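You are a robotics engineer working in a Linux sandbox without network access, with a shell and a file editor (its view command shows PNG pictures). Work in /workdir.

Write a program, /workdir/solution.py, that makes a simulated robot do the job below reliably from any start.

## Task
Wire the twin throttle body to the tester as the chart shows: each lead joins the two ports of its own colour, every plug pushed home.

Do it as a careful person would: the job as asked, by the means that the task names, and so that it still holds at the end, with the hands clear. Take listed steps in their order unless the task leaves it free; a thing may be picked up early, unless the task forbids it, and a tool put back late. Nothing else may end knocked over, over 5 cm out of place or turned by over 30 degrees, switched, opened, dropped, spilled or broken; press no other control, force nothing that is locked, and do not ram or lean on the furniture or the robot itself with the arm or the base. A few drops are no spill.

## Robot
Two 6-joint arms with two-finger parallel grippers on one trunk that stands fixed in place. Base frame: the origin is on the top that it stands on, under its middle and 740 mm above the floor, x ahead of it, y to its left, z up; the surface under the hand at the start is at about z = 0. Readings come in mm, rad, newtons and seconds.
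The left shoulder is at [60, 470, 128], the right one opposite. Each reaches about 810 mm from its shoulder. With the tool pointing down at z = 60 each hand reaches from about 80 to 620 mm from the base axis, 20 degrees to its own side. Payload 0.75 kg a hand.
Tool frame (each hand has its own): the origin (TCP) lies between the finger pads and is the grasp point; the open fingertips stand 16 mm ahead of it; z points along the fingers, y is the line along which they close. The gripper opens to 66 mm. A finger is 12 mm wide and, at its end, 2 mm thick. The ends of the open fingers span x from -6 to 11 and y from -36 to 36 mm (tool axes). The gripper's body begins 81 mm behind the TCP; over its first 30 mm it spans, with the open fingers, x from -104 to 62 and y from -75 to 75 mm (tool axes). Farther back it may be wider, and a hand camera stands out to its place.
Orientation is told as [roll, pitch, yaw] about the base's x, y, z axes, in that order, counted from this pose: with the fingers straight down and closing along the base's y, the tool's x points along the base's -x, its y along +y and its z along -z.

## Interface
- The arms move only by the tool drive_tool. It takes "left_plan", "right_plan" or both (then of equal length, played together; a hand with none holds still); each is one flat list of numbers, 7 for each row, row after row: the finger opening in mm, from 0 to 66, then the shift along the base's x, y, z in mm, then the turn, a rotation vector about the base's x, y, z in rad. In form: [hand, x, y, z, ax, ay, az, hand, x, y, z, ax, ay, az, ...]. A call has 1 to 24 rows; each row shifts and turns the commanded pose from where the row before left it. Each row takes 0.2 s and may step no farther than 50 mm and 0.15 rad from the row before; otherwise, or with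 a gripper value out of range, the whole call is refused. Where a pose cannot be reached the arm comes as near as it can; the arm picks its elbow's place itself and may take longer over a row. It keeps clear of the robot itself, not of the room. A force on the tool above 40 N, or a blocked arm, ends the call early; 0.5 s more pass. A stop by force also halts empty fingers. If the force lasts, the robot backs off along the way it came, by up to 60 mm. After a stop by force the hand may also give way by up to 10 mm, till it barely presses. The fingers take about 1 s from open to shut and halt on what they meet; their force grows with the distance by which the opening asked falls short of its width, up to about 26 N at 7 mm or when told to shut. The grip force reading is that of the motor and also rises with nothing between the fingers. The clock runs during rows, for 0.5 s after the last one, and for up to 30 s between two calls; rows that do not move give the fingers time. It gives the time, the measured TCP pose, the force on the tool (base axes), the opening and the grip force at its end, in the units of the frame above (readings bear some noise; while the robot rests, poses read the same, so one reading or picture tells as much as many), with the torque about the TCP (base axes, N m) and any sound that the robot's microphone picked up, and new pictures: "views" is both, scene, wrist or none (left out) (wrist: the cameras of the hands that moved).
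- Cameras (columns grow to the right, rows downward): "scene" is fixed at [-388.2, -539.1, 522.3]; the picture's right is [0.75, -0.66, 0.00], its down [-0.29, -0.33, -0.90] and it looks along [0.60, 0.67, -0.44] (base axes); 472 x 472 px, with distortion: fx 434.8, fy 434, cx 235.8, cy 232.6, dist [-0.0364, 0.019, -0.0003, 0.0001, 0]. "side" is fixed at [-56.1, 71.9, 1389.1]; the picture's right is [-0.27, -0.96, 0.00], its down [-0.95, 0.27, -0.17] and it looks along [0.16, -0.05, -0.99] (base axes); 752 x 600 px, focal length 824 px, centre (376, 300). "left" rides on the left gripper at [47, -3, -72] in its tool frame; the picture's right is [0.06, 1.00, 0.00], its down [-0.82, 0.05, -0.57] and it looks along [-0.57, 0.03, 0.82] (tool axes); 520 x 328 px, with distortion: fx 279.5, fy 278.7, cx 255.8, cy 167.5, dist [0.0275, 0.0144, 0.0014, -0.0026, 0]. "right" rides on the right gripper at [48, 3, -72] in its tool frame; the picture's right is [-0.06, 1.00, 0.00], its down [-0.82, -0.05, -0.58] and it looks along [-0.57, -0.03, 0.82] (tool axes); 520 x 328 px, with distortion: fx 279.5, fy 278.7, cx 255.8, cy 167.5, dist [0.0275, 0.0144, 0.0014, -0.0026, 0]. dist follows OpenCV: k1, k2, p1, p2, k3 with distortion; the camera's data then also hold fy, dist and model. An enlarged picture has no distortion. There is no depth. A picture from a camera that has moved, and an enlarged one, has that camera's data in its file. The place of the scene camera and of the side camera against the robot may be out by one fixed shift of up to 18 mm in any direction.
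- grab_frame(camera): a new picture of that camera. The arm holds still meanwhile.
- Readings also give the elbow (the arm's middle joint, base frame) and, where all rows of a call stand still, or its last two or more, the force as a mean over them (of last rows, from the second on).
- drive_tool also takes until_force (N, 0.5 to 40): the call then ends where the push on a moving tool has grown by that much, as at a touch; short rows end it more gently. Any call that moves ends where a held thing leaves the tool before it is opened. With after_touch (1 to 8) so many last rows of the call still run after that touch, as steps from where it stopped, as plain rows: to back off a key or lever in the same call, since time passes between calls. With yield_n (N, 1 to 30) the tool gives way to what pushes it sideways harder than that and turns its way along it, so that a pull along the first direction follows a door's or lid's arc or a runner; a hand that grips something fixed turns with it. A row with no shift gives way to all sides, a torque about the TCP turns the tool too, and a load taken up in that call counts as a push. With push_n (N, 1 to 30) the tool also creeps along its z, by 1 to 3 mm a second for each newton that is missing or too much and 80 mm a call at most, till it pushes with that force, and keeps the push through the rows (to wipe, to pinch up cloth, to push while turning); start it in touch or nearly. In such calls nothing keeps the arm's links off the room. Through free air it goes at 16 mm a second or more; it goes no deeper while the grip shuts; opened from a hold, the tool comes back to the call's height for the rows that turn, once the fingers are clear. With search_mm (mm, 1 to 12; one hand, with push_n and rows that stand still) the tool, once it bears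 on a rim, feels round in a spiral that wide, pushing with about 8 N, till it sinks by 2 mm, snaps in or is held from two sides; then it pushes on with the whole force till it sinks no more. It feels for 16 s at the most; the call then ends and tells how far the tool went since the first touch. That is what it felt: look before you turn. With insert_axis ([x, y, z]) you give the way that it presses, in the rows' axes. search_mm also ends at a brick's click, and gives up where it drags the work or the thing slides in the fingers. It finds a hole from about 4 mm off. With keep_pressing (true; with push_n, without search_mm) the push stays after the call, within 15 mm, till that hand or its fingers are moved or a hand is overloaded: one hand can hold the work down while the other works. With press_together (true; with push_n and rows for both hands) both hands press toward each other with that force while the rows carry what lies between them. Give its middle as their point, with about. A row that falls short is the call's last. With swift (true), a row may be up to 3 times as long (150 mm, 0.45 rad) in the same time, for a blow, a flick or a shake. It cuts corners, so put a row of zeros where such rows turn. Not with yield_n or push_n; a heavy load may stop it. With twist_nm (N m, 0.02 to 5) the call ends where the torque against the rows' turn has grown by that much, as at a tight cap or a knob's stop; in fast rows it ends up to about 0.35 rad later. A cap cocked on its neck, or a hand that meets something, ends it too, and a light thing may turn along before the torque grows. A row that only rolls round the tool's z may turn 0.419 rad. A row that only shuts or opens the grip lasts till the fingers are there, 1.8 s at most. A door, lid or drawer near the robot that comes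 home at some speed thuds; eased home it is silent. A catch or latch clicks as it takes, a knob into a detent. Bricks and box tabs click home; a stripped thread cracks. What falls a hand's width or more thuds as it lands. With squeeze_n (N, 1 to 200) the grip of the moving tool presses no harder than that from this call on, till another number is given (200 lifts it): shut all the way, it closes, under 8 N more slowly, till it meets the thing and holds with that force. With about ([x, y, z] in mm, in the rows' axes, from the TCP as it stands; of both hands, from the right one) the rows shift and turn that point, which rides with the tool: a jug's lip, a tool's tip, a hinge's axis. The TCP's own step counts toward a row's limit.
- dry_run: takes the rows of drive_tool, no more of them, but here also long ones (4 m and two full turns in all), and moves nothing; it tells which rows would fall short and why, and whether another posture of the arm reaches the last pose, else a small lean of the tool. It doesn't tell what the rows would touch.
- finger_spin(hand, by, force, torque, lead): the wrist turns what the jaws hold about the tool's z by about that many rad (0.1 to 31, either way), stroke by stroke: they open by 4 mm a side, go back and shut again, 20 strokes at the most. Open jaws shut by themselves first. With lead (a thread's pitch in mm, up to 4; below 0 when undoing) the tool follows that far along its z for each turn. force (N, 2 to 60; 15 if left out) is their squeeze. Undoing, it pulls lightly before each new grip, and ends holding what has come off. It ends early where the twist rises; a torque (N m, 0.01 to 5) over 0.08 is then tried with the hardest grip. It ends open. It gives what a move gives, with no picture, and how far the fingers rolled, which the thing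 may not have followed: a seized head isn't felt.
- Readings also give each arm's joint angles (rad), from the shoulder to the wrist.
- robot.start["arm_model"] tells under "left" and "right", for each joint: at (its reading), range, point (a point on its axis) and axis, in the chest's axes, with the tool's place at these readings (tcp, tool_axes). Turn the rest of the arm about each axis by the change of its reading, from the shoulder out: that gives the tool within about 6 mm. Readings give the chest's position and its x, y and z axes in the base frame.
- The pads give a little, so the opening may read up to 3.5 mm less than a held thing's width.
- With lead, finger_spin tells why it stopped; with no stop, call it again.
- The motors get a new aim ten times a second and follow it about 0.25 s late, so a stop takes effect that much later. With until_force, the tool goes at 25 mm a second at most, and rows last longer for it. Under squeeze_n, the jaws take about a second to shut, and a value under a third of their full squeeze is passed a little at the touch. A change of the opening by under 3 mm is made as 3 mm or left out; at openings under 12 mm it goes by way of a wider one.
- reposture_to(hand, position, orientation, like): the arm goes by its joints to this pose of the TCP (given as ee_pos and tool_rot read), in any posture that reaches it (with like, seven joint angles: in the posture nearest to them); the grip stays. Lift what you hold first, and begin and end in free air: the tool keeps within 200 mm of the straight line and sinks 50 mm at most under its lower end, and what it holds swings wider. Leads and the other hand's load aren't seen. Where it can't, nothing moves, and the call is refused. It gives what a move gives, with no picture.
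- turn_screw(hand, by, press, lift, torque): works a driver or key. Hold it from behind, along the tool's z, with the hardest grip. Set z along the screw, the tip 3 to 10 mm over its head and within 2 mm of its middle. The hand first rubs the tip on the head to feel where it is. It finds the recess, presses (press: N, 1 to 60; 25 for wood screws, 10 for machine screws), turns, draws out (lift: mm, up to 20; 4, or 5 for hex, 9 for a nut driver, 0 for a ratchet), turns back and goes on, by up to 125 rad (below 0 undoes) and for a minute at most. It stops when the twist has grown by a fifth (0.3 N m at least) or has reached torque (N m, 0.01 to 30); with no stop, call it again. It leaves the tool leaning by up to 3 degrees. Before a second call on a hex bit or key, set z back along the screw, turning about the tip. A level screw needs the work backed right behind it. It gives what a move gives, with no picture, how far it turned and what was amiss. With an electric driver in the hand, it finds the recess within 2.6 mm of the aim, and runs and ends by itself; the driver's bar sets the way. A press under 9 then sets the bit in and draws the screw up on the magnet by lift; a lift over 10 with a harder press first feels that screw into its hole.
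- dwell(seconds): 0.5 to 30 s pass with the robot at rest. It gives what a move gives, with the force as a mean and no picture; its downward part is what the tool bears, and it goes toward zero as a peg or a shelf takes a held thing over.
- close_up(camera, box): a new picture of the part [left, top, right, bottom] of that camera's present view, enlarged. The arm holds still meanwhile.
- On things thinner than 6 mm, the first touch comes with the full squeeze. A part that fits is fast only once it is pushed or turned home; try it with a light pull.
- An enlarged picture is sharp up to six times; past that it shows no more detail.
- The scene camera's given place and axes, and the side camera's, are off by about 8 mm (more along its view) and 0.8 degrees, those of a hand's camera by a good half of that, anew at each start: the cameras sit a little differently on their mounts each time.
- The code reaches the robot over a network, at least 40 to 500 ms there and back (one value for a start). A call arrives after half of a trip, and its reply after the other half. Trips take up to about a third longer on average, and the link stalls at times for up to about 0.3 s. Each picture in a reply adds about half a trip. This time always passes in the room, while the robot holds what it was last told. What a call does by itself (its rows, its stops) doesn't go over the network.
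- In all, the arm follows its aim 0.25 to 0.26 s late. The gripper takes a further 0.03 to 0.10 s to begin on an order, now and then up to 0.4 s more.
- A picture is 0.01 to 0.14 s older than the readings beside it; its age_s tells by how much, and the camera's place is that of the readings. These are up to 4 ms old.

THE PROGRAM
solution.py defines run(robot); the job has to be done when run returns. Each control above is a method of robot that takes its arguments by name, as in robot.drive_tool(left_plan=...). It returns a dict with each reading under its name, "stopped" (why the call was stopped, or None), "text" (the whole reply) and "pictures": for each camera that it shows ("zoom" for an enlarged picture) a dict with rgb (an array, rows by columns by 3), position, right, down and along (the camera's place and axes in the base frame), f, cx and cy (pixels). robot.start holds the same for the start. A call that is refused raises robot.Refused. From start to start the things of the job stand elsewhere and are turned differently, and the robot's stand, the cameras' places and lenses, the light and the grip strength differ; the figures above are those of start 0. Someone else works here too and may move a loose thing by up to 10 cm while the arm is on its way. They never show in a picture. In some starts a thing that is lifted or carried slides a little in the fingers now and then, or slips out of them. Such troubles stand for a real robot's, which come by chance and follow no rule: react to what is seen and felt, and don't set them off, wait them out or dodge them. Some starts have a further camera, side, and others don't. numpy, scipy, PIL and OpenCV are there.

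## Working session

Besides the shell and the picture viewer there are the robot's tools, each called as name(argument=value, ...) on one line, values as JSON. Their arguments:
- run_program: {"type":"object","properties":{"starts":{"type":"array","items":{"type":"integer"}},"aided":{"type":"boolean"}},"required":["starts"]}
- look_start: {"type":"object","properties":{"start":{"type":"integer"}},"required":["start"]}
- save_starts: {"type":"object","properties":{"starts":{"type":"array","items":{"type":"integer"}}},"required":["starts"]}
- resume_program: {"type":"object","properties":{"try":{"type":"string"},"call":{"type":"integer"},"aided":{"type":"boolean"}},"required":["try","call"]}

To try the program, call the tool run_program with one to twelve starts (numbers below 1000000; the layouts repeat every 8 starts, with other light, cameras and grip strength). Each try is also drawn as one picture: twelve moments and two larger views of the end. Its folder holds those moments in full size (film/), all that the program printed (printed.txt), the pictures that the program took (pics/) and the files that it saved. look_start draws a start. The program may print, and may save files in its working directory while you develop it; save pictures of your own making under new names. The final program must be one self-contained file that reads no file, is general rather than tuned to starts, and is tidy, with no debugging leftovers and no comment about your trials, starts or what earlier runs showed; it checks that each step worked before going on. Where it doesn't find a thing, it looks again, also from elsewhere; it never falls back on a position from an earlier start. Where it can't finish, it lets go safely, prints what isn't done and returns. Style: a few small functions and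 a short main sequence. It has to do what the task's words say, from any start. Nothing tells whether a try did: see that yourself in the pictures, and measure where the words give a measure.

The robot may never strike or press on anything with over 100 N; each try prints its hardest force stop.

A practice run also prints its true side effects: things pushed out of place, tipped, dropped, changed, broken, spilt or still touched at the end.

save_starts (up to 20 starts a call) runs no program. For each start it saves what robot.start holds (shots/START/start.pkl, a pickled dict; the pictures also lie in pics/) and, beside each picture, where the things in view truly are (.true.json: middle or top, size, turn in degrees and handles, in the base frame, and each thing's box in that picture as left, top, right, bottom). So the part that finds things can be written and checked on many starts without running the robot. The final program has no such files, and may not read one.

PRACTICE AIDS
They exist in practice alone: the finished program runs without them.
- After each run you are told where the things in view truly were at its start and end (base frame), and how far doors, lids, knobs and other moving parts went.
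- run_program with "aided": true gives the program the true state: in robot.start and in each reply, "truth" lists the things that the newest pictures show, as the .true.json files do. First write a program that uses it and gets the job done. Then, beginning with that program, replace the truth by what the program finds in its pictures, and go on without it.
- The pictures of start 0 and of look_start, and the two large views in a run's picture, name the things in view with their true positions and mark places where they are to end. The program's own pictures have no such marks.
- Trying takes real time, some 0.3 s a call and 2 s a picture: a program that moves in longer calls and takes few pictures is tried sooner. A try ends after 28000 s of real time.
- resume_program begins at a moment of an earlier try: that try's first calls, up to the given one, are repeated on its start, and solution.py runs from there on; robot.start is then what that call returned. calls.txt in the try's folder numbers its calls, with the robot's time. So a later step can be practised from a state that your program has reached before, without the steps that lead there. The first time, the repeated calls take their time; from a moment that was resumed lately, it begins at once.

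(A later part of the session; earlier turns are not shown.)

```bash
cd /workdir/dev; cat arm.py; cat dbg.py
```

```text
# ---------------------------------------------------------------- arms

JOINTS = [0, 1, 3, 4, 5, 6]
PLAY = np.array([4.5, 7.5, 5, 1, 0.5, 3]) / 1000      # how far friction holds each joint off its aim
DITHER = np.array([6, 11, 9, 3, 2, 6]) / 1000         # a swing of the aim that breaks this friction
STIFFNESS = np.array([75, 300, 290, 66, 150, 20])     # N m / rad
HAND_LENGTH, WRIST_REACH = 200.0, 601.0


class Arm:
    """A soft arm: q are its joint readings, and its aim runs ahead of them by lead."""

    def __init__(self, robot, side):
        self.robot, self.side, self.sign = robot, side, 1 if side == "left" else -1
        model, chest = robot.start["arm_model"][side], np.array(robot.start["chest position"])
        self.zero, self.axes = np.array(model["at"])[JOINTS], unit(np.array(model["axis"])[JOINTS])
        self.pivots = np.array(model["point"])[JOINTS] + chest
        self.tool = np.array(model["tcp"]) + chest, turn(rotvec(np.array(model["tool_axes"]).T))
        self.offsets, self.lead = np.zeros(6), np.zeros(6)
        self.opening, self.held, self.snapped = 66, None, False
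        self.read(robot.start)
        self.lens = View(robot.start["pictures"][side])
        self.lens.eye, self.lens.axes = (self.lens.eye - self.p) @ self.R, self.lens.axes @ self.R

    def forward(self, q):
        R, shift, axes, pivots = np.eye(3), np.zeros(3), [], []
        for axis, pivot, joint in zip(self.axes, self.pivots, turn(self.axes * (q - self.zero)[:, None])):
            axes.append(R @ axis)
            pivots.append(R @ pivot + shift)
            R, shift = R @ joint, shift + R @ (pivot - joint @ pivot)
        p = R @ self.tool[0] + shift
        return p, R @ self.tool[1], np.c_[np.cross(axes, p - pivots), axes].T

    def inverse(self, p, R, q):
        for _ in range(40):
            p1, R1, J = self.forward(q)
            step = np.linalg.lstsq(J, np.r_[p - p1, rotvec(R @ R1.T)], rcond=None)[0]
            q = q + step / max(1, abs(step).max() / 0.3)
            if abs(step).max() < 1e-6:
                break
        return q

    def read(self, reply):
        p, angles, joints = (np.array(reply[f"{self.side}_{name}"]) for name in ("ee_pos", "tool_rot", "joint angles"))
        self.q = self.inverse(p, euler(*angles) @ hand(), joints[JOINTS])
        if abs(self.q - joints[JOINTS]).max() > 0.1:
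            self.q = joints[JOINTS]
        self.p, self.R, self.J = self.forward(self.q + self.offsets)
        self.gap, self.force = reply[f"{self.side}_finger_gap"], np.array(reply[f"{self.side}_ft_force"])
        self.snapped |= "snap" in reply["text"].partition("heard:")[2].partition("\n")[0]

    def wrist(self, p, R):
        return p - HAND_LENGTH * R[:, 2] - self.pivots[1]

    def reaches(self, p, R):
        return norm(self.wrist(p, R)) < WRIST_REACH - 8

    def joints_for(self, p, R):
        wrist = self.wrist(np.array(p), R)
        q = self.inverse(p - unit(wrist) * max(norm(wrist) - WRIST_REACH, 0), R, self.zero) - self.offsets
        rolls = [roll for roll in q[5] % (2 * np.pi) - np.array([0, 2 * np.pi]) if abs(roll) < 3.35]
        q[5] = np.clip(min(rolls, key=lambda roll: abs(roll - self.q[5])), -3, 3)
        return q

    def drive(self, *aims, pace=45.0, **options):
        """Leads the aim through these joint angles."""
        rows, last = [], self.q + self.lead
        for aim in aims:
            for stop in ((last + aim) / 2, aim) if abs(aim - last)[5] > 2 else (aim,):
                (p0, R0, _), (p1, R1, _) = self.forward(last), self.forward(stop)
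                way, last = np.r_[p1 - p0, rotvec(R1 @ R0.T)], stop
                n = int(max(norm(way[:3]) / pace, norm(way[3:]) / 0.14)) + 1
                rows += [[self.opening, *(way / n)]] * n
        for i in range(0, len(rows), 24):
            reply = self.robot.drive_tool(**{self.side + "_plan": np.ravel(rows[i:i + 24]).tolist()}, **options)
            self.read(reply)
            if reply["stopped"]:
                self.lead = np.zeros(6)
                raise Setback(reply["stopped"])
        self.lead = last - self.q

    def dither(self, aim):
        self.drive(*[aim + DITHER * size * (-1) ** i for i, size in enumerate(np.linspace(2, 0.6, 8))], aim)

    def move(self, p, R, within=np.inf, pace=30.0, **options):
        """Goes to a pose through free air. What the aim leads by beyond the play is sag, and is kept up."""
        aim = self.joints_for(p, R)
        self.drive(aim + PLAY * np.sign(aim - self.q) * (abs(aim - self.q) > 0.001), pace=pace, **options)
        for corrections in range(4):
            if self.force[2] > 10:
                self.drive(self.q)
                if norm(self.p - p) > 7:
                    raise Setback(f"the {self.side} hand has met something")
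                return
            self.lead = self.lead / 2 if corrections else np.clip(self.lead, -PLAY, PLAY)
            if corrections == 3 or norm(self.p - p) < within:
                return
            self.dither(aim)

    def push(self, force, axis):
        reply = self.robot.drive_tool(**{self.side + "_plan": [self.opening, 0, 0, 0, 0, 0, 0] * 3},
                                      push_n=force, search_mm=2, insert_axis=axis.tolist())
        self.read(reply)
        self.lead = np.zeros(6) if reply["stopped"] else self.J.T @ np.r_[-self.force / 1000, 0, 0, 0] / STIFFNESS

    def grip(self, opening):
        self.opening, self.held = opening, None
        self.drive(*[self.q + self.lead] * 3)

    def look(self, points=None):
        """A picture from the hand, enlarged to these points."""
        box = [0, 0, *self.lens.size]
        if points is not None:
            px = self.lens.project((points - self.p) @ self.R)
            corner = np.clip(px.min(0), 0, self.lens.size - 40)
            box = [*corner, *np.clip(px.max(0), corner + 40, self.lens.size)]
        view = View(self.robot.close_up(camera=self.side, box=[int(v) for v in box])["pictures"]["zoom"])
        view.eye, view.axes = self.p + self.R @ self.lens.eye, self.lens.axes @ self.R.T
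        return view


LOOKOUTS = [(190, 330, 320, -0.15, -1.57), (190, 170, 260, 0.1, 0), (130, 210, 200, 0.2, -0.6), (200, 330, 260, 0, 0)]
SURVEY = [(170, 270, 300, -0.25, 0), (210, 70, 300, -0.25, 0), (200, 160, 280, 0.2, 0), (240, 40, 200, 0.5, 0),
          (170, 90, 150, 0.1, 0.3), (170, 230, 150, 0.1, -0.3), (240, 250, 200, 0.5, 0)]


def go_to(arm, x, y, z, pitch, yaw):
    """Takes the open hand to a pose that is given for the left arm and mirrored for the right."""
    arm.opening = 66
    p, R = np.array([x, y * arm.sign, z]), hand(pitch, yaw * arm.sign)
    if norm(arm.p - p) > 25:
        arm.move(p, R, pace=45)


# ---------------------------------------------------------------- finding the panels

@dataclass
class Sighting:
    arm: Arm
    q: tuple
    ray: np.ndarray
    landmark: tuple
    p: np.ndarray


def landmarks(view):
    found = {(panel, k): p for panel in CHART for k, p in find_ports(view, panel)}
    plugs = sorted((plug for plug in find_plugs(view) if plug.score > 0.85), key=lambda plug: plug.p[1])
    for colour in COLOURS:
        pair = [plug for plug in plugs if plug.colour == colour]
        for k, plug in enumerate(pair if len(pair) == 2 else []):
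            plug.p, plug.F, _ = fit_outline(view, plug_outline, plug.p, plug.F, (4, 0.05))
            found[colour, k] = plug.middle
    return found


def survey(arm, poses):
    shots, sightings = [], []
    for pose in poses:
        go_to(arm, *pose)
        shots.append((arm.look(), tuple(arm.q), arm.p, arm.R))
    eye = lens_place([shot[0] for shot in shots], arm.R)
    log('camera', eye - arm.lens.eye)  # DBG
    if norm(eye - arm.lens.eye) < 35:
        arm.lens.eye = eye
    for view, q, p, R in shots:
        view.eye = p + R @ arm.lens.eye
        sightings += [Sighting(arm, q, unit(at - view.eye) @ R, landmark, at) for landmark, at in landmarks(view).items()]
    go_to(arm, *LOOKOUTS[0])
    return sightings


def port_pose(x, y, yaw, number):
    F = euler(0, 0, yaw)
    return [x, y, PORT_HEIGHT] + F[:, 1] * PORT_PITCH * (2 - number), F


def adjust(arms, sightings):
    """The joints' offsets and the panels' places (x, y, yaw) with which all lines of sight meet."""
    plugs = {seen.landmark: seen.p[:2] for seen in sightings if seen.landmark[0] in COLOURS}
    shots = {(seen.arm, seen.q) for seen in sightings}

    def misses(x):
        offsets, panels = dict(zip(arms, x[:12].reshape(2, 6))), dict(zip(CHART, x[12:18].reshape(2, 3)))
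        at = {(name, k): port_pose(*panels[name], k)[0] for name in CHART for k in range(5)}
        at.update({name: np.r_[xy, PLUG_RADIUS] for name, xy in zip(plugs, x[18:].reshape(-1, 2))})
        poses, lines = {(arm, q): arm.forward(q + offsets[arm]) for arm, q in shots}, []
        for seen in sightings:
            p, R, _ = poses[seen.arm, seen.q]
            lines.append((at[seen.landmark] - p - R @ seen.arm.lens.eye, R @ seen.ray))
        return np.r_[np.cross(*np.swapaxes(lines, 0, 1)).ravel(), x[:12] / np.repeat([0.015, 0.04] * 2, 3)]

    middles = [np.median([seen.p * [1, 1, 0] + [0, PORT_PITCH * (seen.landmark[1] - 2), 0]
                          for seen in sightings if seen.landmark[0] == name], 0) for name in CHART]
    x = np.concatenate([np.zeros(12), *middles, *plugs.values()])
    for loss in ("soft_l1", "cauchy"):
        x = least_squares(misses, x, loss=loss, f_scale=2.0, x_scale="jac").x
    log('adjust', len(sightings), np.percentile(norm(misses(x)[:-12].reshape(-1, 3), axis=1), [50, 90, 100]), np.degrees(x[:12]), x[12:18] * [1, 1, 57.3, 1, 1, 57.3])  # DBG
    return x[:12].reshape(2, 6), x[12:18].reshape(2, 3)


def locate_ports(arms):
    sightings = []
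    for arm in arms:
        go_to(arm, *LOOKOUTS[0])
    for aside in (0, 80, 160):
        for arm in arms:
            sightings += survey(arm, np.add(SURVEY, [0, aside, 0, 0, 0]))
        if all(sum(seen.landmark[0] == name for seen in sightings) >= 6 for name in CHART):
            break
    else:
        raise Setback("the ports weren't found")
    offsets, panels = adjust(arms, sightings)
    for arm, arm.offsets in zip(arms, offsets):
        arm.grip(66)
    poses = {(name, colour): port_pose(*panel, k) for name, panel in zip(CHART, panels) for k, colour in enumerate(CHART[name])}
    return [Port(*names, p, F, arms[int(p[1] < 0)]) for names, (p, F) in poses.items()]


import pickle as _pk, time as _time, traceback as _tb
np.set_printoptions(suppress=True, linewidth=220, precision=2)
_LOG, _F, _N = [], [], [0, 0]
def log(*a):
    if not _F: _F.append(open('dbg.txt', 'w'))
    print('#%d' % _N[0], *[round(float(v), 2) if isinstance(v, (float, np.floating)) else v for v in a], file=_F[0], flush=True)
def keep(tag, **k):
    if 'view' in k:
        v = k['view']; k['view'] = dict(v.__dict__, rgb=v.rgb.astype(np.uint8)); k['view'].pop('masks', None)
    _LOG.append((_N[0], tag, k))
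class _Proxy:
    def __init__(s, r): s._r = r; s.start = r.start; s.Refused = r.Refused
    def __getattr__(s, n):
        f = getattr(s._r, n)
        def g(**k):
            r = f(**k); _N[0] += 1
            extra = [l for l in r['text'].split('\n') if not l.startswith(('left', 'right', 'chest', 'time', 'stops so')) and 'times; it has' not in l]
            if extra: log('TEXT', extra)
            _LOG.append((_N[0], n, dict(args=k, reply={a: b for a, b in r.items() if a not in ('pictures', 'text')})))
            s.truth = r.get('truth')
            return r
        return g
_run = run
def run(robot):
    t = _time.time()
    try: _run(_Proxy(robot))
    except Exception: log(_tb.format_exc()); print('CRASH', _tb.format_exc()[-300:])
    finally:
        log('real time', _time.time() - t); _pk.dump(_LOG, open('log.pkl', 'wb'))
```

```bash
cd /workdir/dev; cat vis.py
```

```text
"""Wires the twin throttle body to the tester. Lengths are in mm, angles in rad, forces in N.

A pose is a point p and a rotation F (R for a hand). A plug's pose lies on its front face with x
along the pin; a port's pose lies on its face with x into the hole: at home the two coincide.
"""
from contextlib import suppress
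from dataclasses import dataclass, field
from itertools import permutations, product

import cv2
import numpy as np
from numpy.linalg import norm
from scipy.optimize import least_squares
from scipy.spatial.transform import Rotation

COLOURS = ("red", "orange", "yellow", "green", "white")
CHART = {"throttle body": ("red", "yellow", "green", "white", "orange"),
         "tester": ("yellow", "red", "green", "orange", "white")}
PORT_PITCH, PORT_HEIGHT = 45.0, 55.0
PLUG_RADIUS, PIN_LENGTH, LEAD_LENGTH = 8.0, 12.0, 450.0


class Setback(Exception):
    """A step didn't work."""


@dataclass(eq=False)
class Plug:
    colour: str
    p: np.ndarray
    F: np.ndarray
    score: float = 1.0

    @property
    def middle(self):
        return self.p - 15 * self.F[:, 0]


@dataclass(eq=False)
class Port:
    panel: str
    colour: str
    p: np.ndarray
    F: np.ndarray
    arm: object
    state: str = "empty"
    tries: int = 0
    pushes: int = 0
    missed_at: list = field(default_factory=list)


# ---------------------------------------------------------------- geometry

def turn(v):
    return Rotation.from_rotvec(v).as_matrix()


def rotvec(R):
    return Rotation.from_matrix(R).as_rotvec()


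def euler(*angles):
    return Rotation.from_euler("xyz", angles).as_matrix()


def heading(F):
    return np.arctan2(F[1, 0], F[0, 0])


def hand(pitch=0.0, yaw=0.0, roll=0.0):
    """A hand pointing down, its fingers swung forward by pitch and to the left by roll."""
    return euler(roll, -pitch, yaw) @ np.diag([-1.0, 1.0, -1.0])


def unit(v):
    return v / norm(v, axis=-1, keepdims=True)


def grid(*axes):
    return np.array(list(product(*axes)), float)


def around(p, F, xs, half_width):
    return p + grid(xs, (-half_width, half_width), (0,)) @ F.T


# ---------------------------------------------------------------- outlines
# An outline has one row for each point: its place, its tangent and the kind of its edge.

STEP, GROOVE, HOLE = range(3)
CIRCLE = np.linspace(0, 2 * np.pi, 48, endpoint=False)


def line(a, b, n):
    a, b = np.array(a, float), np.array(b, float)
    return np.c_[a + np.outer((np.arange(n) + 0.5) / n, b - a), np.tile([*unit(b - a), STEP], (n, 1))]


def arc(x, r, angles, kind=STEP):
    s, c, one = np.sin(angles), np.cos(angles), np.ones(len(angles))
    return np.c_[x * one, r * s, r * c, 0 * one, c, -s, kind * one]


def plug_outline(eye):
    up, distance = np.arctan2(eye[1], eye[2]), max(np.hypot(eye[1], eye[2]), PLUG_RADIUS)
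    top, rim = up + np.linspace(-1.1, 1.1, 12), np.arccos(PLUG_RADIUS / distance)
    parts = [arc(x, PLUG_RADIUS, top, GROOVE) for x in (-6.4, -10.4, -14.4)]
    for angle in (up - rim, up + rim):
        side = np.array([1, np.sin(angle), np.cos(angle)])
        parts += [line(side * [-2, 8, 8], side * [-28, 8, 8], 20), line(side * [-32.8, 4.5, 4.5], side * [-41.6, 3, 3], 6)]
    chamfer = eye[0] + distance * np.cos(top - up) > 7
    parts += [arc(0, 7, top[chamfer]), arc(-1, 8, top[~chamfer]), arc(-41.6, 2 if eye[0] < -42 else 3, top[1::2])]
    if eye[0] < -35:
        parts.append(arc(-30.8, 4.8, top[1::2]))
    return np.vstack(parts)


def disc_outline(_eye):
    return np.vstack([arc(0, 13.75, CIRCLE), arc(-0.35, 4.2, CIRCLE[::2], HOLE)])


def cube_outline(eye):
    corners = np.vstack([signs * ([10.7, 12, 12] - 1.5 * (1 - np.eye(3))) + [10.7, 0, 0] for signs in grid(*[(-1, 1)] * 3)])
    along = unit(-eye)
    across = unit(np.cross(along, [0, 0, 1]))
    flat = (corners - eye) @ np.array([across, np.cross(along, across), along]).T
    hull = corners[cv2.convexHull((flat[:, :2] / flat[:, 2:]).astype(np.float32), returnPoints=False)[:, 0]]
    edges = [line(a, b, 11) for a, b in zip(hull, np.roll(hull, 1, 0)) if norm(b - a) > 5]
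    return np.vstack(edges + [arc(-0.35, 4.2, CIRCLE[::2], HOLE)])


PORT_OUTLINE = {"throttle body": cube_outline, "tester": disc_outline}


# ---------------------------------------------------------------- pictures

class View:
    def __init__(self, picture):
        self.rgb, self.eye = picture["rgb"].astype(np.float32), np.array(picture["position"])
        self.axes = np.array([picture[name] for name in ("right", "down", "along")])
        self.f, self.centre = picture["f"], np.array([picture["cx"], picture["cy"]])
        self.size = np.array(self.rgb.shape[1::-1])

    def project(self, points):
        local = (points - self.eye) @ self.axes.T
        return self.centre + self.f * local[..., :2] / np.maximum(local[..., 2:], 1.0)

    def ray(self, px):
        return unit((px - self.centre) / self.f @ self.axes[:2] + self.axes[2])


def sample(image, px):
    flat = px.reshape(-1, px.shape[-2], 2).astype(np.float32)
    parts = [cv2.remap(image, flat[i:i + 30000], None, cv2.INTER_LINEAR, borderMode=cv2.BORDER_REPLICATE)
             for i in range(0, len(flat), 30000)]
    return np.concatenate(parts).reshape(px.shape[:-1] + image.shape[2:])


def colour_masks(view):
    """Masks of the leads' colours, the table and dark things, and the table's brightness."""
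    hue, sat, val = cv2.split(cv2.cvtColor(cv2.GaussianBlur(view.rgb, (0, 0), 0.6) / 255, cv2.COLOR_RGB2HSV))
    bluish = (hue > 180) & (hue < 250)
    table = bluish & (sat > 0.2) & (val > 0.25)
    level, tint = (np.median(val[table]), np.median(sat[table])) if table.mean() > 0.05 else (0.55, 0.45)
    vivid = (sat > 0.42) & (val > 0.55 * level)
    amber = np.where(val > 0.97, 46, 38)
    white = (sat < np.where(bluish, 0.55 * tint, 0.3)) & (val > min(1.1 * level, 0.85))
    masks = dict(table=table & ~white, white=white, dark=(val < 0.62 * level) & (sat * val < 0.22 * level),
                 red=vivid & ((hue > 335) | (hue < 12)), orange=vivid & (hue >= 12) & (hue < amber),
                 yellow=vivid & (hue >= amber) & (hue < 75), green=vivid & (hue > 100) & (hue < 172))
    return {name: mask.astype(np.float32) for name, mask in masks.items()}, level


def find_plugs(view, colours=COLOURS, height=PLUG_RADIUS):
    """Plugs that lie at this height: a coloured body with a dark boot and a cord behind it."""
    masks, found = colour_masks(view)[0], []
    table = np.stack(np.broadcast_arrays(np.arange(0, 460, 2.0)[:, None], np.arange(-520, 520, 2.0), height), -1)
    px = view.project(table)
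    near_bare = cv2.blur(sample(masks["table"], px), (31, 31)) > 0.1
    turns = np.array([euler(0, 0, yaw) for yaw in CIRCLE])

    def share(name, *offsets):
        points = spots[:, None, None] + np.vstack(offsets) @ turns[:, :, :2].transpose(0, 2, 1)
        return sample(np.pad(masks[name], 1), view.project(points) + 1).mean(-1)

    for colour in colours:
        top = sample(np.pad(masks[colour], 1), px + 1)
        spots = table[(cv2.blur(top, (9, 9)) > 0.5) & (cv2.blur(top, (25, 25)) < 0.7) & near_bare]
        if not len(spots):
            continue
        score = (0.65 * share(colour, grid(range(-12, 13, 6), (-5.5, -3, 3, 5.5)))
                 - 0.4 * share(colour, grid((-12, -4, 4, 12), (-11.5, 11.5)), grid((-22, 22), (-6, 6)))
                 + 0.2 * share("dark", grid((-20, -23), (-1, 1)))
                 - 0.1 * share("dark", grid((-21, -25), (-9, 9)))
                 + 0.15 * share(colour, grid((-31, -35, -39, -43), (-0.7, 0.7)))
                 - 0.2 * share(colour, grid((-33, -39), (-6.5, 6.5))))
        while score.max() > 0.6:
            i, j = np.unravel_index(score.argmax(), score.shape)
            found.append(Plug(colour, spots[i] + 15 * turns[j, :, 0], turns[j], score[i, j]))
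            score[norm(spots - spots[i], axis=1) < 14] = 0
    return found


def nearest_edges(image, px, normal, kind, span, scale):
    """How far along its normal each point's edge lies, in pixels, and how strong it is."""
    steps = np.arange(-int(2 * span) - 1, int(2 * span) + 2) / 2

    def probe(shift):
        return sample(image, px[:, None] + (steps + shift)[:, None] * normal[:, None])

    jump, width = probe(0.8) - probe(-0.8), max(0.45 * scale, 1.5)
    groove = np.minimum(probe(width).max(-1), probe(-width).max(-1)) - probe(0).max(-1)
    edge = np.choose(kind[:, None], [norm(jump, axis=-1), groove, jump.mean(-1)])
    best = 1 + (edge * np.exp(-0.5 * (steps / span) ** 2))[:, 1:-1].argmax(1)
    a, b, c = (edge[np.arange(len(px)), best + k] for k in (-1, 0, 1))
    return steps[best] + 0.5 * np.clip(0.5 * (c - a) / np.maximum(2 * b - a - c, 1e-3), -1.5, 1.5), b


def fit_outline(view, outline, p, F, slack=(10, 0.1), reaches=(3, 2, 1.2, 0.8, 0.6, 0.6)):
    """Draws a pose onto the picture's edges; also gives the share of the outline that matches."""
    image, p0, F0 = cv2.GaussianBlur(view.rgb, (0, 0), 0.8), p, F
    stiffness = np.r_[np.repeat(slack, 3), 0.3] ** -2
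    for reach in reaches:
        shape = outline((view.eye - p) @ F)
        spokes, kind = shape[:, :3] @ F.T, shape[:, 6].astype(int)
        px, scale = view.project(p + spokes), view.f / max((p - view.eye) @ view.axes[2], 30)
        normal = unit(view.project(p + spokes + 0.1 * shape[:, 3:6] @ F.T) - px)[:, ::-1] * [-1, 1]
        span = max(reach * scale, 2.0)
        miss, strength = nearest_edges(image, px, normal, kind, span, scale)
        seen = (strength > 6) & (px > 2).all(1) & (px < view.size - 3).all(1)
        moves = [*np.eye(3), *(np.cross(axis, spokes) for axis in F.T)]
        J = np.array([((view.project(p + spokes + move / 1000) - px) * normal).sum(1) * 1000 for move in moves]
                     + [(kind == HOLE) * scale]).T
        drift, step = np.r_[p - p0, rotvec(F0.T @ F), 0], np.zeros(7)
        for tolerance in span / 4 * np.array([3, 1, 1, 1, 1, 1]):
            weight = seen * np.minimum(strength / 20, 1) * (2 / span / (1 + ((miss - J @ step) / tolerance) ** 2)) ** 2
            step = np.linalg.solve(J.T * weight @ J + np.diag(stiffness), J.T * weight @ miss - stiffness * drift)
        p, F = p + step[:3], F @ turn(step[3:6])
    return p, F, np.mean(seen & (abs(miss - J @ step) < max(0.25 * scale, 1.0)))


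def best_fit(view, outline, guesses, slack, credit=lambda p, F: 1):
    fits = []
    for guess in guesses:
        p, F, match = fit_outline(view, outline, *guess, slack)
        fits.append((p, F, match * credit(p, F)))
        if fits[-1][2] > 0.8:
            break
    return max(fits, key=lambda fit: fit[2])


def shifted(p, F, *steps):
    return [(p + F @ shift, F) for shift in sorted(grid(*steps), key=norm)]


def boot_shows(view, p, F):
    """Whether the picture is dark where this pose of a plug puts its black boot."""
    side = unit(np.cross(F[:, 0], p - view.eye))
    facing = np.array([F[:, 0], side, np.cross(F[:, 0], side)])
    boot, body = (sample(view.rgb, view.project(p + points @ facing)).max(-1)
                  for points in (grid((-33, -36, -39), (-2, 0, 2), (3,)), grid((-3, -18, -26), (-5, 0, 5), (6,))))
    return np.percentile(boot, 40) < 0.4 * np.median(body)


def refit(view, plug, slack=(6, 0.15)):
    """Corrects a plug's pose from a near picture; tells whether the plug was made out."""
    def credit(p, F):
        tipped = abs(F[2, 0] - plug.F[2, 0]) > 0.15
        return 1 - 0.06 * tipped if boot_shows(view, p, F) else 0.88 * (not tipped)

    guesses = []
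    for tilt in (0, 0.35, -0.35, 0.7, -0.7):
        F = plug.F @ euler(0, tilt, 0)
        guesses += shifted(plug.middle + 15 * F[:, 0], F, range(-9, 10, 3), (-3, 0, 3) if tilt else range(-8, 9, 4), (0,))
    p, F, plug.score = best_fit(view, plug_outline, guesses, slack, credit)
    if plug.score > 0.52:
        plug.p, plug.F = p, F
    keep('plug', view=view, p=p, F=F)  # DBG
    return plug.score > 0.52


def blobs(view, mask):
    """Patches of about a port's size, placed at the ports' height."""
    found = []
    for contour in cv2.findContours(mask.astype(np.uint8), cv2.RETR_EXTERNAL, cv2.CHAIN_APPROX_SIMPLE)[0]:
        m = cv2.moments(contour)
        if m["m00"] > 25:
            ray = view.ray(np.array([m["m10"], m["m01"]]) / m["m00"])
            p = view.eye + ray * (PORT_HEIGHT - view.eye[2]) / ray[2]
            depth = (p - view.eye) @ view.axes[2]
            if depth > 0 and 200 < p[0] < 500 and 80 < m["m00"] * (depth / view.f) ** 2 < 1600:
                found.append(p)
    return found


def find_ports(view, panel):
    """Number and place of those of a panel's ports that show in a row, in the chart's order."""
    masks, best, found = colour_masks(view)[0], [], []
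    spots = [(k, p) for k, colour in enumerate(CHART[panel]) if colour != "white" for p in blobs(view, masks[colour])]
    for (i, a), (j, b) in product(spots, spots):
        step = (b - a) / max(j - i, 1)
        if j > i + 1 and abs(norm(step) / PORT_PITCH - 1) < 0.3 and step[1] < -abs(step[0]):
            row = [(k, p) for k, p in spots if norm(a + (k - i) * step - p) < 5]
            if len(row) > max(len(best), 2):
                best, F, size = row, euler(0, 0, np.arctan2(step[0], -step[1])), norm(step) / PORT_PITCH
    for k, p in best:
        face = view.eye + (p - view.eye) / size - (0 if panel == "tester" else 10) * F[:, 0]
        face, _, match = fit_outline(view, PORT_OUTLINE[panel], face, F)
        if match > 0.8:
            found.append((k, face))
    return found


def lens_place(views, R):
    """Where a hand's camera sits in the tool's axes, from the open fingertips in its pictures."""
    light = np.sort([view.rgb.max(2) / 255 / colour_masks(view)[1] for view in views], 0)[-2]
    light = cv2.resize(np.minimum(light, 1), None, fx=4, fy=4, interpolation=cv2.INTER_CUBIC)
    _, labels, stats, _ = cv2.connectedComponentsWithStats((light < 0.66).astype(np.uint8))
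    fingers = sorted(1 + np.argsort(stats[1:, cv2.CC_STAT_AREA])[-2:], key=lambda k: stats[k, cv2.CC_STAT_LEFT])
    A, b = np.zeros((3, 3)), np.zeros(3)
    for k, inward in zip(fingers, (1, -1)):
        y, x = np.nonzero(labels == k)
        corner = np.c_[x, y][np.argsort(inward * x - y)[-12:]].mean(0)
        ray = views[-1].ray((corner - 1.5) / 4 + [0.8 * inward, -0.8]) @ R
        across = np.eye(3) - np.outer(ray, ray)
        A, b = A + across, b + across @ [6, -33 * inward, 16]
    return np.linalg.solve(A, b)
```

```bash
cd /workdir/dev; python3 summ.py '023*'; ls ../runs | tail -12; cat summ.py seg.sh
```

```text
023_start10 | 36 oR-121 e e S | 101 oL132 e S | 158 rL-31 e S | 210 rL312 e S | 256 yL267 !279:slipped@gap down | 299 yL14 e S | 350 yL267 e S | 405 gR-76 e S | 451 gL222 cord down | 482 gL222 e S | 541 wL177 e S | 590 wR-166 e S 2379.11
023_start16 | 36 oR-224 e S | 96 oL28 e S | 147 yL163 e S | 219 yR-89 cord down | 261 yR-89 e e S | 342 wL73 !367:something@take | 385 wL73 !402:something@take | 420 wL73 cord !458:plug@gap | 477 wL73 !502:something@take | 520 wR-269 !539:something@take | 557 wR-269 !573:something@take | 591 gR-179 e S | 652 gL118 e S | 713 rL-134 cord down | 761 rR-134 e S | 831 rL208 e S | 893 wR-269 cord down | 938 wL73 !959:plug@gap | 963 wL73 cord down | 994 wR-269 e S | 1044 wL73 e S 3068.91
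023_start17 | 36 yR66 e S | 98 yR-189 e S | 150 wR-24 !175:F40@take | 179 wR-24 !207:F50@take | 217 wR-24 cord !232:F47@cord | 250 wR-369 e S | 319 wR-24 !340:F40@take | 358 wR-24 !378:F40@take | 396 wR-24 cord !411:F48@cord | 429 gR-279 e S | 503 gL21 e S | 572 oR-324 e S | 640 oR-69 e S | 708 rR-234 e S | 772 rL111 cord !798:something@cord | 816 rL111 cord down | 864 rL111 e S | 930 wL-24 !939:seen@take | 958 wL-24 !969:seen@take | 988 wL-24 !997:seen@take | 1016 wR-24 !1018:plug@grasp | 1035 wR-24 !1037:plug@grasp | 1054 wL-24 !1065:seen@take | 1084 wR-24 !1090:seen@take | 1108 wR-24 !1110:plug@grasp | 1127 wR-24 cord !1138:something@cord | 1156 wL-24 !1168:seen@take | 1187 wL-24 cord !1196:seen@take | 1214 wL-24 !1225:seen@take | 1244 wL-24 !1253:seen@take | 1271 wR-24 !1273:plug@grasp | 1290 wL-24 !1299:seen@take | 1318 wR-24 !1322:plug@grasp | 1339 wL-24 !1351:seen@take | 1370 wR-24 cord !1389 4316.41
023_start18 | 36 oR-121 e S | 83 oL132 e S | 146 rL-31 e S | 203 rL312 e S | 257 yL267 e S | 312 yL14 e S | 358 gR-76 e e S | 437 gL222 cord down | 472 gL222 e S | 527 wL177 e S | 584 wR-166 e S 2331.04
023_start19 | 36 oL34 e S | 89 oR-220 e S | 142 rL-130 down | 182 rR-130 e S | 241 rL214 e S | 294 gR-175 e S | 346 gL124 e S | 401 yL169 e S | 452 yR-85 cord !457:seen@take | 461 yR-85 cord !469:seen@take | 473 yR-85 cord !481:seen@take | 499 yR-85 cord !507:seen@take | 525 yR-85 cord down | 564 yR-85 e S | 618 wR79 e S | 673 wR-265 e S 2268.36
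023_start20 | 36 rL-31 e e S | 109 rL313 e e S | 186 yL268 e e S | 260 yL14 e S | 311 gR-76 e S | 363 gL223 e S | 417 wL178 e S | 466 wR-166 e S | 524 oR-121 e S | 578 oL133 cord down | 611 oL133 e e S 2708.29
023_start21 | 42 yL172 e S | 99 yR-79 e S | 153 gR-169 e S | 207 gL127 e S | 270 wR82 e S | 321 wR-259 e S | 373 oR-214 e S | 433 oL37 cord down | 479 oL37 e S | 535 rL-124 down | 566 rR-124 e e S | 630 rL217 cord down | 675 rL217 e e S 2955.24
023_start22 | 36 oR-319 e S | 90 oR-64 e S | 152 rR-229 e S | 206 rL116 e S | 257 yR71 e S | 306 yR-184 e S | 361 gR-274 e S | 415 gL26 e S | 478 wR-19 e S | 535 wR-364 e S 2159.67
023_start23 | 36 wR-21 e S | 86 wR-364 e S | 151 gR-274 e e S | 212 gL24 e e S | 290 oR-319 e S | 347 oR-66 e S | 409 rR-229 e S | 473 rL114 e S | 541 yL69 e S | 617 yR-184 !638:slipped@gap down | 652 yR-184 e S 2500.35
023_start8 | 36 oR-220 e S | 93 oL31 e S | 149 yL166 e S | 217 yR-85 e S | 284 wR-265 !303:something@take | 321 wR-265 e S | 373 wL76 e S | 430 gR-175 e S | 481 gL121 e S | 527 rR-130 cord !557:blocked@cord | 561 rL-130 cord !574:something@cord | 578 rL-130 cord !593:something@cord | 611 rL211 e S | 677 rL-130 cord !696:F51@cord | 714 rL-130 !728:something@take | 746 rL-130 cord !770:something@cord | 774 rL-130 down | 805 rR-130 e S 2736.01
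022_start8
022_start9
023_start10
023_start16
023_start17
023_start18
023_start19
023_start20
023_start21
023_start22
023_start23
023_start8
import sys,re,glob
for pat in sys.argv[1:]:
  for d in sorted(glob.glob(f'/workdir/runs/{pat}')):
    out=[];prev=''
    for l in open(d+'/dbg.txt'):
        w=l.split()
        if len(w)<2: continue
        if w[1]=='JOB': out.append('| '+w[0][1:]+' '+(f"{w[2][0]}{w[-1][0].upper()}{float(w[-2]):.0f}" if w[2] in 'red orange yellow green white' else w[2]+' '+w[3][0]))
        elif w[1]=='SETBACK':
            t=l.split('SETBACK')[1]; m=re.search(r'at (\d+) N',t)
            out.append('!'+w[0][1:]+':'+('F'+m[1] if m else 'blocked' if 'blocked' in t else 'left' if 'left the tool' in t else t.split()[-1])+'@'+prev)
        elif w[1]=='PUSHED': out.append('S' if w[-1]=='True' else 'nosnap')
        elif w[1]=='ENTER': out.append('e')
        elif 'heard' in l and 'snap' not in l: out.append('<'+l.split('heard:')[1].strip()[:-2][:12]+'>')
        elif w[1]=='spot': out.append('down')
        elif w[1].isupper() and w[1]!='TEXT': out.append(w[1].lower())
        if w[1] not in('TEXT','SETBACK'): prev=w[1]
    print(d[14:],' '.join(out)[:int(900)],l.split()[-1])
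awk -F'[# ]' -v a=$2 -v b=$3 '$2>=a && $2<=b' /workdir/runs/$1/dbg.txt | grep -v TEXT | grep -E "${4:-.}" | sed 's/  */ /g' | cut -c1-${5:-170}
```

```bash
cd /workdir/dev; sh seg.sh 023_start17 148 430 '.' 200 | head -90; cat pick.py tops.py calls.py
```

```text
#150 scan r(272,160,-22)0.98 o(200,-172,0)0.98 g(228,-62,37)0.98 r(258,120,-22)0.97 w(250,-344,-52)0.96 g(204,-24,29)0.92 w(282,-288,-90)0.89 o(204,-118,7)0.87
#150 order ['white', 'green', 'orange', 'red']
#150 JOB white [ 282. -288. 8.] throttle body -24.17 right
#152 gaze [ 282. -288. 8.] [(array([ 281.49, -290.9 , 8.65]), 0.97), (array([ 281.47, -289.29, 10.78]), 0.94), (array([ 281.5 , -290.76, 8.83]), 0.97)]
#152 grasp [20. 0.22 0.28 0. ] 58.93 [ 280.46 -305.73 8.75] [-93.96 -0.3 ] 0.97
#155 take [ 278.68 -306.82 9.13] [-94.13 -0.01] 0.96 at [-0.37 0.59 72.91] [-0.5 1.1 3.6]
#162 take [ 278.82 -306.84 8.38] [-93.92 -0.27] 0.81 at [ 1.09 7.16 28.28] [-7.7 -2.1 2.9]
#167 take [ 278.91 -306.46 8.11] [-93.86 -0.23] 0.82 at [ 0.42 5.71 27.95] [-17.9 -5.3 -2.4]
#172 take [ 278.55 -306.34 7.91] [-94. -0.22] 0.82 at [ 0.49 4.42 28.02] [-29.8 -7.1 2.5]
#175 SETBACK stopped in row 4 (right hand): the force on the tool passed its limit at 40 N (the readings are from after the stop); the commanded pose is now the measured one
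#179 scan g(228,-62,37)0.98 r(272,160,-22)0.98 w(250,-344,-52)0.98 o(198,-172,0)0.98 r(258,120,-22)0.97 g(204,-22,37)0.92 o(204,-118,7)0.86 w(282,-286,-90)0.80
#179 order ['white', 'green', 'orange', 'red']
#179 JOB white [ 282. -286. 8.] throttle body -24.17 right
#181 gaze [ 282. -286. 8.] [(array([ 281.49, -289.75, 10.66]), 0.96), (array([ 281.5 , -291.29, 8.64]), 0.96), (array([ 281.5 , -291.22, 8.72]), 0.96)]
#181 grasp [20. 0.22 0.28 0. ] 59.11 [ 280.43 -304.71 10.31] [-94.06 -1.31] 0.96
#184 take [ 279.54 -306.09 9.72] [-94.02 -0.19] 0.96 at [ 0.89 -1.05 76.66] [0.3 0.8 2.4]
#192 take [ 278.84 -306.74 8.29] [-93.95 -0.15] 0.8 at [ 2.16 6.87 29.04] [-8.6 -0.7 1. ]
#197 take [ 278.87 -306.27 7.97] [-93.93 -0.29] 0.84 at [ 0.12 5.38 27.74] [-18.1 -4.9 -0.1]
#202 take [ 278.97 -305.96 8.01] [-93.91 -0.37] 0.81 at [ 0.27 4.67 28.04] [-27.8 -5.4 -3.3]
#207 SETBACK stopped in row 2 (right hand): the force on the tool passed its limit at 50 N (the readings are from after the stop); the commanded pose is now the measured one
#211 scan o(198,-172,0)1.00 g(228,-62,37)0.98 r(272,160,-22)0.98 r(258,120,-22)0.97 w(248,-344,-52)0.96 g(204,-24,29)0.94 o(200,-120,7)0.88 w(282,-288,-90)0.75
#215 scan r(256,114,-22)1.00 o(198,-172,0)1.00 g(228,-62,37)0.98 r(270,158,-15)0.98 w(248,-344,-52)0.96 g(204,-24,29)0.94 o(200,-120,7)0.88 w(284,-292,-90)0.79
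#217 order ['white', 'green', 'orange', 'red']
#217 JOB white [ 284. -292. 8.] throttle body -24.17 right
#220 gaze [ 284. -292. 8.] [(array([ 281.44, -290.82, 8.77]), 0.98), (array([ 281.45, -289.74, 10.29]), 0.96), (array([ 281.44, -290.81, 8.78]), 0.98)]
#220 grasp [54. 0.17 0.42 0. ] 17.67 [ 280.36 -305.78 8.71] [-94.12 -0.21] 0.98
#220 CORD
#223 take [ 279.28 -306.41 8.73] [-94.03 -0.08] 0.98 at [ 0.27 -3.09 72.71] [-0.5 0.2 2.8]
#223 cord off 0.25 28
#230 take [ 279.15 -306.8 7.93] [-93.84 0.03] 0.93 at [ 1.9 -0.89 28.6 ] [ 2.1 0.8 -0.1]
#230 cord off 0.25 22
#232 SETBACK stopped in row 3 (right hand): the force on the tool passed its limit at 47 N (the readings are from after the stop); the commanded pose is now the measured one
#236 scan o(200,-172,0)0.99 r(274,156,-22)0.98 w(250,-346,-52)0.98 g(228,-62,37)0.98 r(260,116,-22)0.95 g(206,-24,29)0.94 o(202,-120,7)0.85 w(282,-290,-90)0.69
#240 scan o(200,-172,0)0.99 r(270,158,-15)0.99 r(254,118,-15)0.99 w(250,-346,-52)0.98 g(228,-62,37)0.98 g(206,-24,29)0.94 o(202,-120,7)0.85 w(284,-290,-90)0.70
#244 scan o(200,-168,0)0.99 r(270,158,-15)0.99 w(252,-346,-52)0.99 g(228,-60,37)0.99 r(254,118,-15)0.99 g(206,-24,29)0.94 o(204,-116,7)0.88 w(284,-288,-90)0.71
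#248 scan o(200,-168,0)0.99 r(268,160,-22)0.99 w(252,-346,-52)0.99 g(228,-60,37)0.99 r(254,118,-15)0.99 g(206,-24,29)0.94 o(204,-116,7)0.88 w(284,-288,-90)0.71
#250 order ['white', 'green', 'orange', 'red']
#250 JOB white [ 252. -346. 8.] tester -368.87 right
#252 gaze [ 252. -346. 8.] [(array([ 248.27, -347.85, 9.08]), 1.0), (array([ 247.59, -346.89, 10.7 ]), 0.97), (array([ 248.26, -347.82, 9.13]), 1.0)]
#252 grasp [20. 0.34 0.14 0. ] 2.58 [ 256.69 -360.26 9.1 ] [-55.85 0.07] 1.0
#255 take [ 255.91 -361.03 9.34] [-56.04 0.04] 0.96 at [-2.43 0.42 73.15] [0.1 1.9 1.5]
#262 take [ 255.19 -361.03 8.7 ] [-56.3 -0.37] 0.99 at [ 1.09 1.63 27.55] [-0.6 -0.2 -0.4]
#265 take [ 255.36 -361.34 8.43] [-56.36 -0.19] 0.94 at [-0.61 -1.24 11.45] [0.7 1.4 3. ]
#266 gap 14.3
#269 held [-19.12 0.05 18.23] [-54.06 0.5 18.99] 0.88 14.3
#273 held [-19.09 -0.07 18.24] [-54.05 0.18 19.02] 0.87 14.3
#273 room 13.05
#277 held [-19.09 -0.1 18.23] [-54.08 0.11 18.95] 0.83 14.3
#277 port [-3.64 -1.82 1.18] 0.89 plug at [-29.4 2.27 -2.01] F [-1.8 -0.9 -0.9]
#281 held [-19.05 -0.13 18.24] [-54.05 0.06 19.03] 0.8 14.3
#281 port [0.21 0.12 1.07] 0.86 plug at [-23.44 0.91 -1.08] F [ 0.3 -2.6 0. ]
#286 held [-19.04 -0.12 18.17] [-54.06 0.06 19.01] 0.83 14.3
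#286 port [-0.18 -0.22 -0.55] 0.57 plug at [-14.46 -0.47 2.24] F [-0.1 -1.6 0.6]
#287 feel 0.5 [-11.92 -1.38 -0.39] [-2.3 -1.4 -0.9]
#288 feel 4 [-8.85 -0.12 1.16] [ 2. 1.5 -1.7]
#289 feel 9 [-6.75 -0.06 -0.37] [-3.8 -2.7 -4.2]
#290 held [-18.91 0.14 18.79] [-53.49 0.7 20.53] 0.86 14.3
#290 ENTER 0.3 [-6.67 0.2 -0.99]
#292 push 15 [-2.77 1.04 0.95] [-18.4 -1.9 3.4] False
#294 push 18 [-1.86 1.07 -0.25] [-15.9 -0.1 -2.8] False
#296 push 21 [-0.68 0.97 -0.17] [-17.3 1.5 -1.5] False
#298 push 24 [ 1.11 1.05 -0.65] [-22.1 -1.4 -2.2] False
#299 spush 24 [ 4.11 0.14 -2.19] [-1.9 -1.1 2.8] True
#300 PUSHED tester white right -370.79 True
#305 scan o(198,-178,-7)0.99 r(262,120,-22)0.97 g(228,-62,37)0.97 r(274,160,-22)0.96 o(202,-118,7)0.95 g(206,-22,29)0.90 w(282,-290,-97)0.67
#309 scan r(268,156,-22)1.00 o(198,-178,-7)0.99 r(256,114,-22)0.99 g(228,-62,37)0.97 o(202,-118,7)0.95 g(206,-22,29)0.90 w(284,-290,-97)0.69
#313 scan g(228,-60,37)1.00 r(268,156,-22)1.00 o(198,-178,-7)0.99 r(256,114,-22)0.99 o(202,-116,7)0.98 g(206,-22,29)0.90 w(286,-290,-90)0.72
#317 scan g(230,-60,37)1.00 r(268,156,-22)1.00 o(198,-178,-7)0.99 r(256,114,-22)0.99 o(202,-116,7)0.98 g(206,-22,29)0.90 w(286,-290,-90)0.72
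#319 order ['white', 'green', 'orange', 'red']
#319 JOB white [ 286. -290. 8.] throttle body -24.17 right
#321 gaze [ 286. -290. 8.] [(array([ 283.13, -290.93, 8.68]), 0.97), (array([ 283.14, -289.62, 10.42]), 0.96), (array([ 283.14, -290.76, 8.89]), 0.97)]
#321 grasp [20. 0.22 0.28 0. ] 66.67 [ 281.91 -305.71 8.78] [-94.7 -0.42] 0.97
#324 take [ 280.73 -306.05 9.23] [-94.45 -0.26] 0.95 at [ 0.44 0.01 72.25] [0.5 0.2 2.4]
#331 take [ 280.46 -306.64 8.3 ] [-94.55 -0.37] 0.78 at [ 0.82 8.55 28.85] [-11.1 -0.5 6.4]
#336 take [ 280.35 -306.35 8.35] [-94.57 -0.43] 0.78 at [ 0.04 7.7 28.17] [-21. -3.6 -0.7]
#340 SETBACK stopped in row 8 (right hand): the force on the tool passed its limit at 40 N (the readings are from after the stop); the commanded pose is now the measured one
#344 scan o(200,-180,-7)1.00 r(272,162,-22)0.98 g(228,-62,37)0.98 r(258,122,-22)0.97 o(202,-118,7)0.94 g(204,-24,29)0.92 w(282,-290,-97)0.59
#348 scan o(200,-180,-7)1.00 r(254,114,-22)1.00 r(268,156,-22)0.98 g(228,-62,37)0.98 o(202,-118,7)0.94 g(204,-24,29)0.92 w(282,-290,-97)0.59
#352 scan g(228,-60,37)1.00 o(200,-180,-7)1.00 r(254,114,-22)1.00 o(204,-116,7)0.99 r(270,154,-22)0.99 g(204,-24,29)0.92 w(282,-290,-97)0.59
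#356 scan g(228,-60,37)1.00 o(200,-180,-7)1.00 r(254,114,-22)1.00 r(268,160,-22)0.99 o(204,-116,7)0.99 g(204,-24,29)0.92 w(282,-290,-97)0.59
#358 order ['white', 'green', 'orange', 'red']
#358 JOB white [ 282. -290. 8.] throttle body -24.17 right
#360 gaze [ 282. -290. 8.] [(array([ 282.93, -291.64, 8. ]), 0.82), (array([ 283.92, -285.7 , 16.26]), 0.62), (array([ 282.97, -291.32, 8.43]), 0.82)]
#360 grasp [20. 0.22 0.28 0. ] 66.27 [ 281.72 -306.27 8.4 ] [-94.77 -0.11] 0.82
#363 take [ 280.76 -306.64 8.71] [-94.69 -0.2 ] 0.96 at [ 0.85 -0.68 74.05] [-1. 1.7 5.2]
#371 take [ 280.55 -306.53 8.15] [-94.52 -0.34] 0.74 at [ 0.97 8.82 28.16] [-13.1 -4.3 7.7]
#376 take [ 280.4 -306.11 8.01] [-94.48 -0.45] 0.78 at [ 0.21 7.48 27.41] [-24.7 -8.8 4.5]
#378 SETBACK stopped in row 8 (right hand): the force on the tool passed its limit at 40 N (the readings are from after the stop); the commanded pose is now the measured one
#382 scan o(198,-180,-7)1.00 r(270,162,-22)0.97 g(228,-62,37)0.96 o(202,-118,7)0.95 r(260,120,-22)0.95 g(204,-22,37)0.93 w(282,-288,-97)0.54
#386 scan o(198,-180,-7)1.00 r(270,158,-15)0.99 r(256,114,-22)0.99 g(228,-62,37)0.96 o(202,-118,7)0.95 g(204,-22,37)0.93 w(284,-292,-97)0.55
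import sys
from util import *
from vis import *
k=float(sys.argv[1]); ims=[];lab=[]
for spec in sys.argv[2:]:
    run,ns=spec.split(':'); L=logs(run)
    for n in ns.split(','):
        S=[(t,d) for m,t,d in L if m==int(n) and 'view' in d]
        if not S: print('none',run,n,[m for m,t,d in L if abs(m-int(n))<6 and 'view' in d]); continue
        v=asview(S[0][1]['view'],View); im=np.ascontiguousarray(v.rgb[...,::-1].astype(np.uint8))
        for t,d in S:
            if 'p' in d:
                o=PORT_OUTLINE[d['name']] if 'name' in d else plug_outline
                for q in v.project(d['p']+o((v.eye-d['p'])@d['F'])[:,:3]@d['F'].T): cv2.circle(im,tuple(int(x) for x in np.clip(q,-1e4,1e4)*16),14,(255,0,255),-1,cv2.LINE_AA,4)
        ims.append(cv2.resize(im[:,100:420],None,fx=k,fy=k,interpolation=cv2.INTER_AREA)); lab.append(run[-3:]+' '+n)
mont(ims,min(len(ims),int(4.6/k)),labels=lab)
import sys
from show import *
k=float(sys.argv[1]); ims=[];lab=[]
for spec in sys.argv[2:]:
    run,ns=spec.split(':'); I,N=scans(run,k)
    for i,n in zip(I,N):
        if ns=='all' or any(int(r.split('-')[0])<=n<=int(r.split('-')[-1]) for r in ns.split(',')): ims.append(i);lab.append(f'{run[9:]} {n}')
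mont(ims,min(len(ims),int(2.3/k)),labels=lab)
import sys
from util import *
for spec in sys.argv[1:]:
    run,a,b=spec.split(':'); print(run)
    for n,t,d in logs(run):
        if int(a)<=n<=int(b) and t=='drive_tool':
            s='left' if 'left_plan' in d['args'] else 'right'; r=d['reply']; rows=np.reshape(d['args'][s+'_plan'],(-1,7))
            print(n,s[0],len(rows),rows[:,1:4].sum(0).round(1),'pos',r[s+'_ee_pos'],'rot',r[s+'_tool_rot'],'F',r[s+'_ft_force'],'gap',r[s+'_finger_gap'],'STOP' if r['stopped'] else '')
```

```bash
cd /workdir/dev; python3 tops.py 0.75 023_start17:30-155,310-320,920-960
```

```text
(no output)
```

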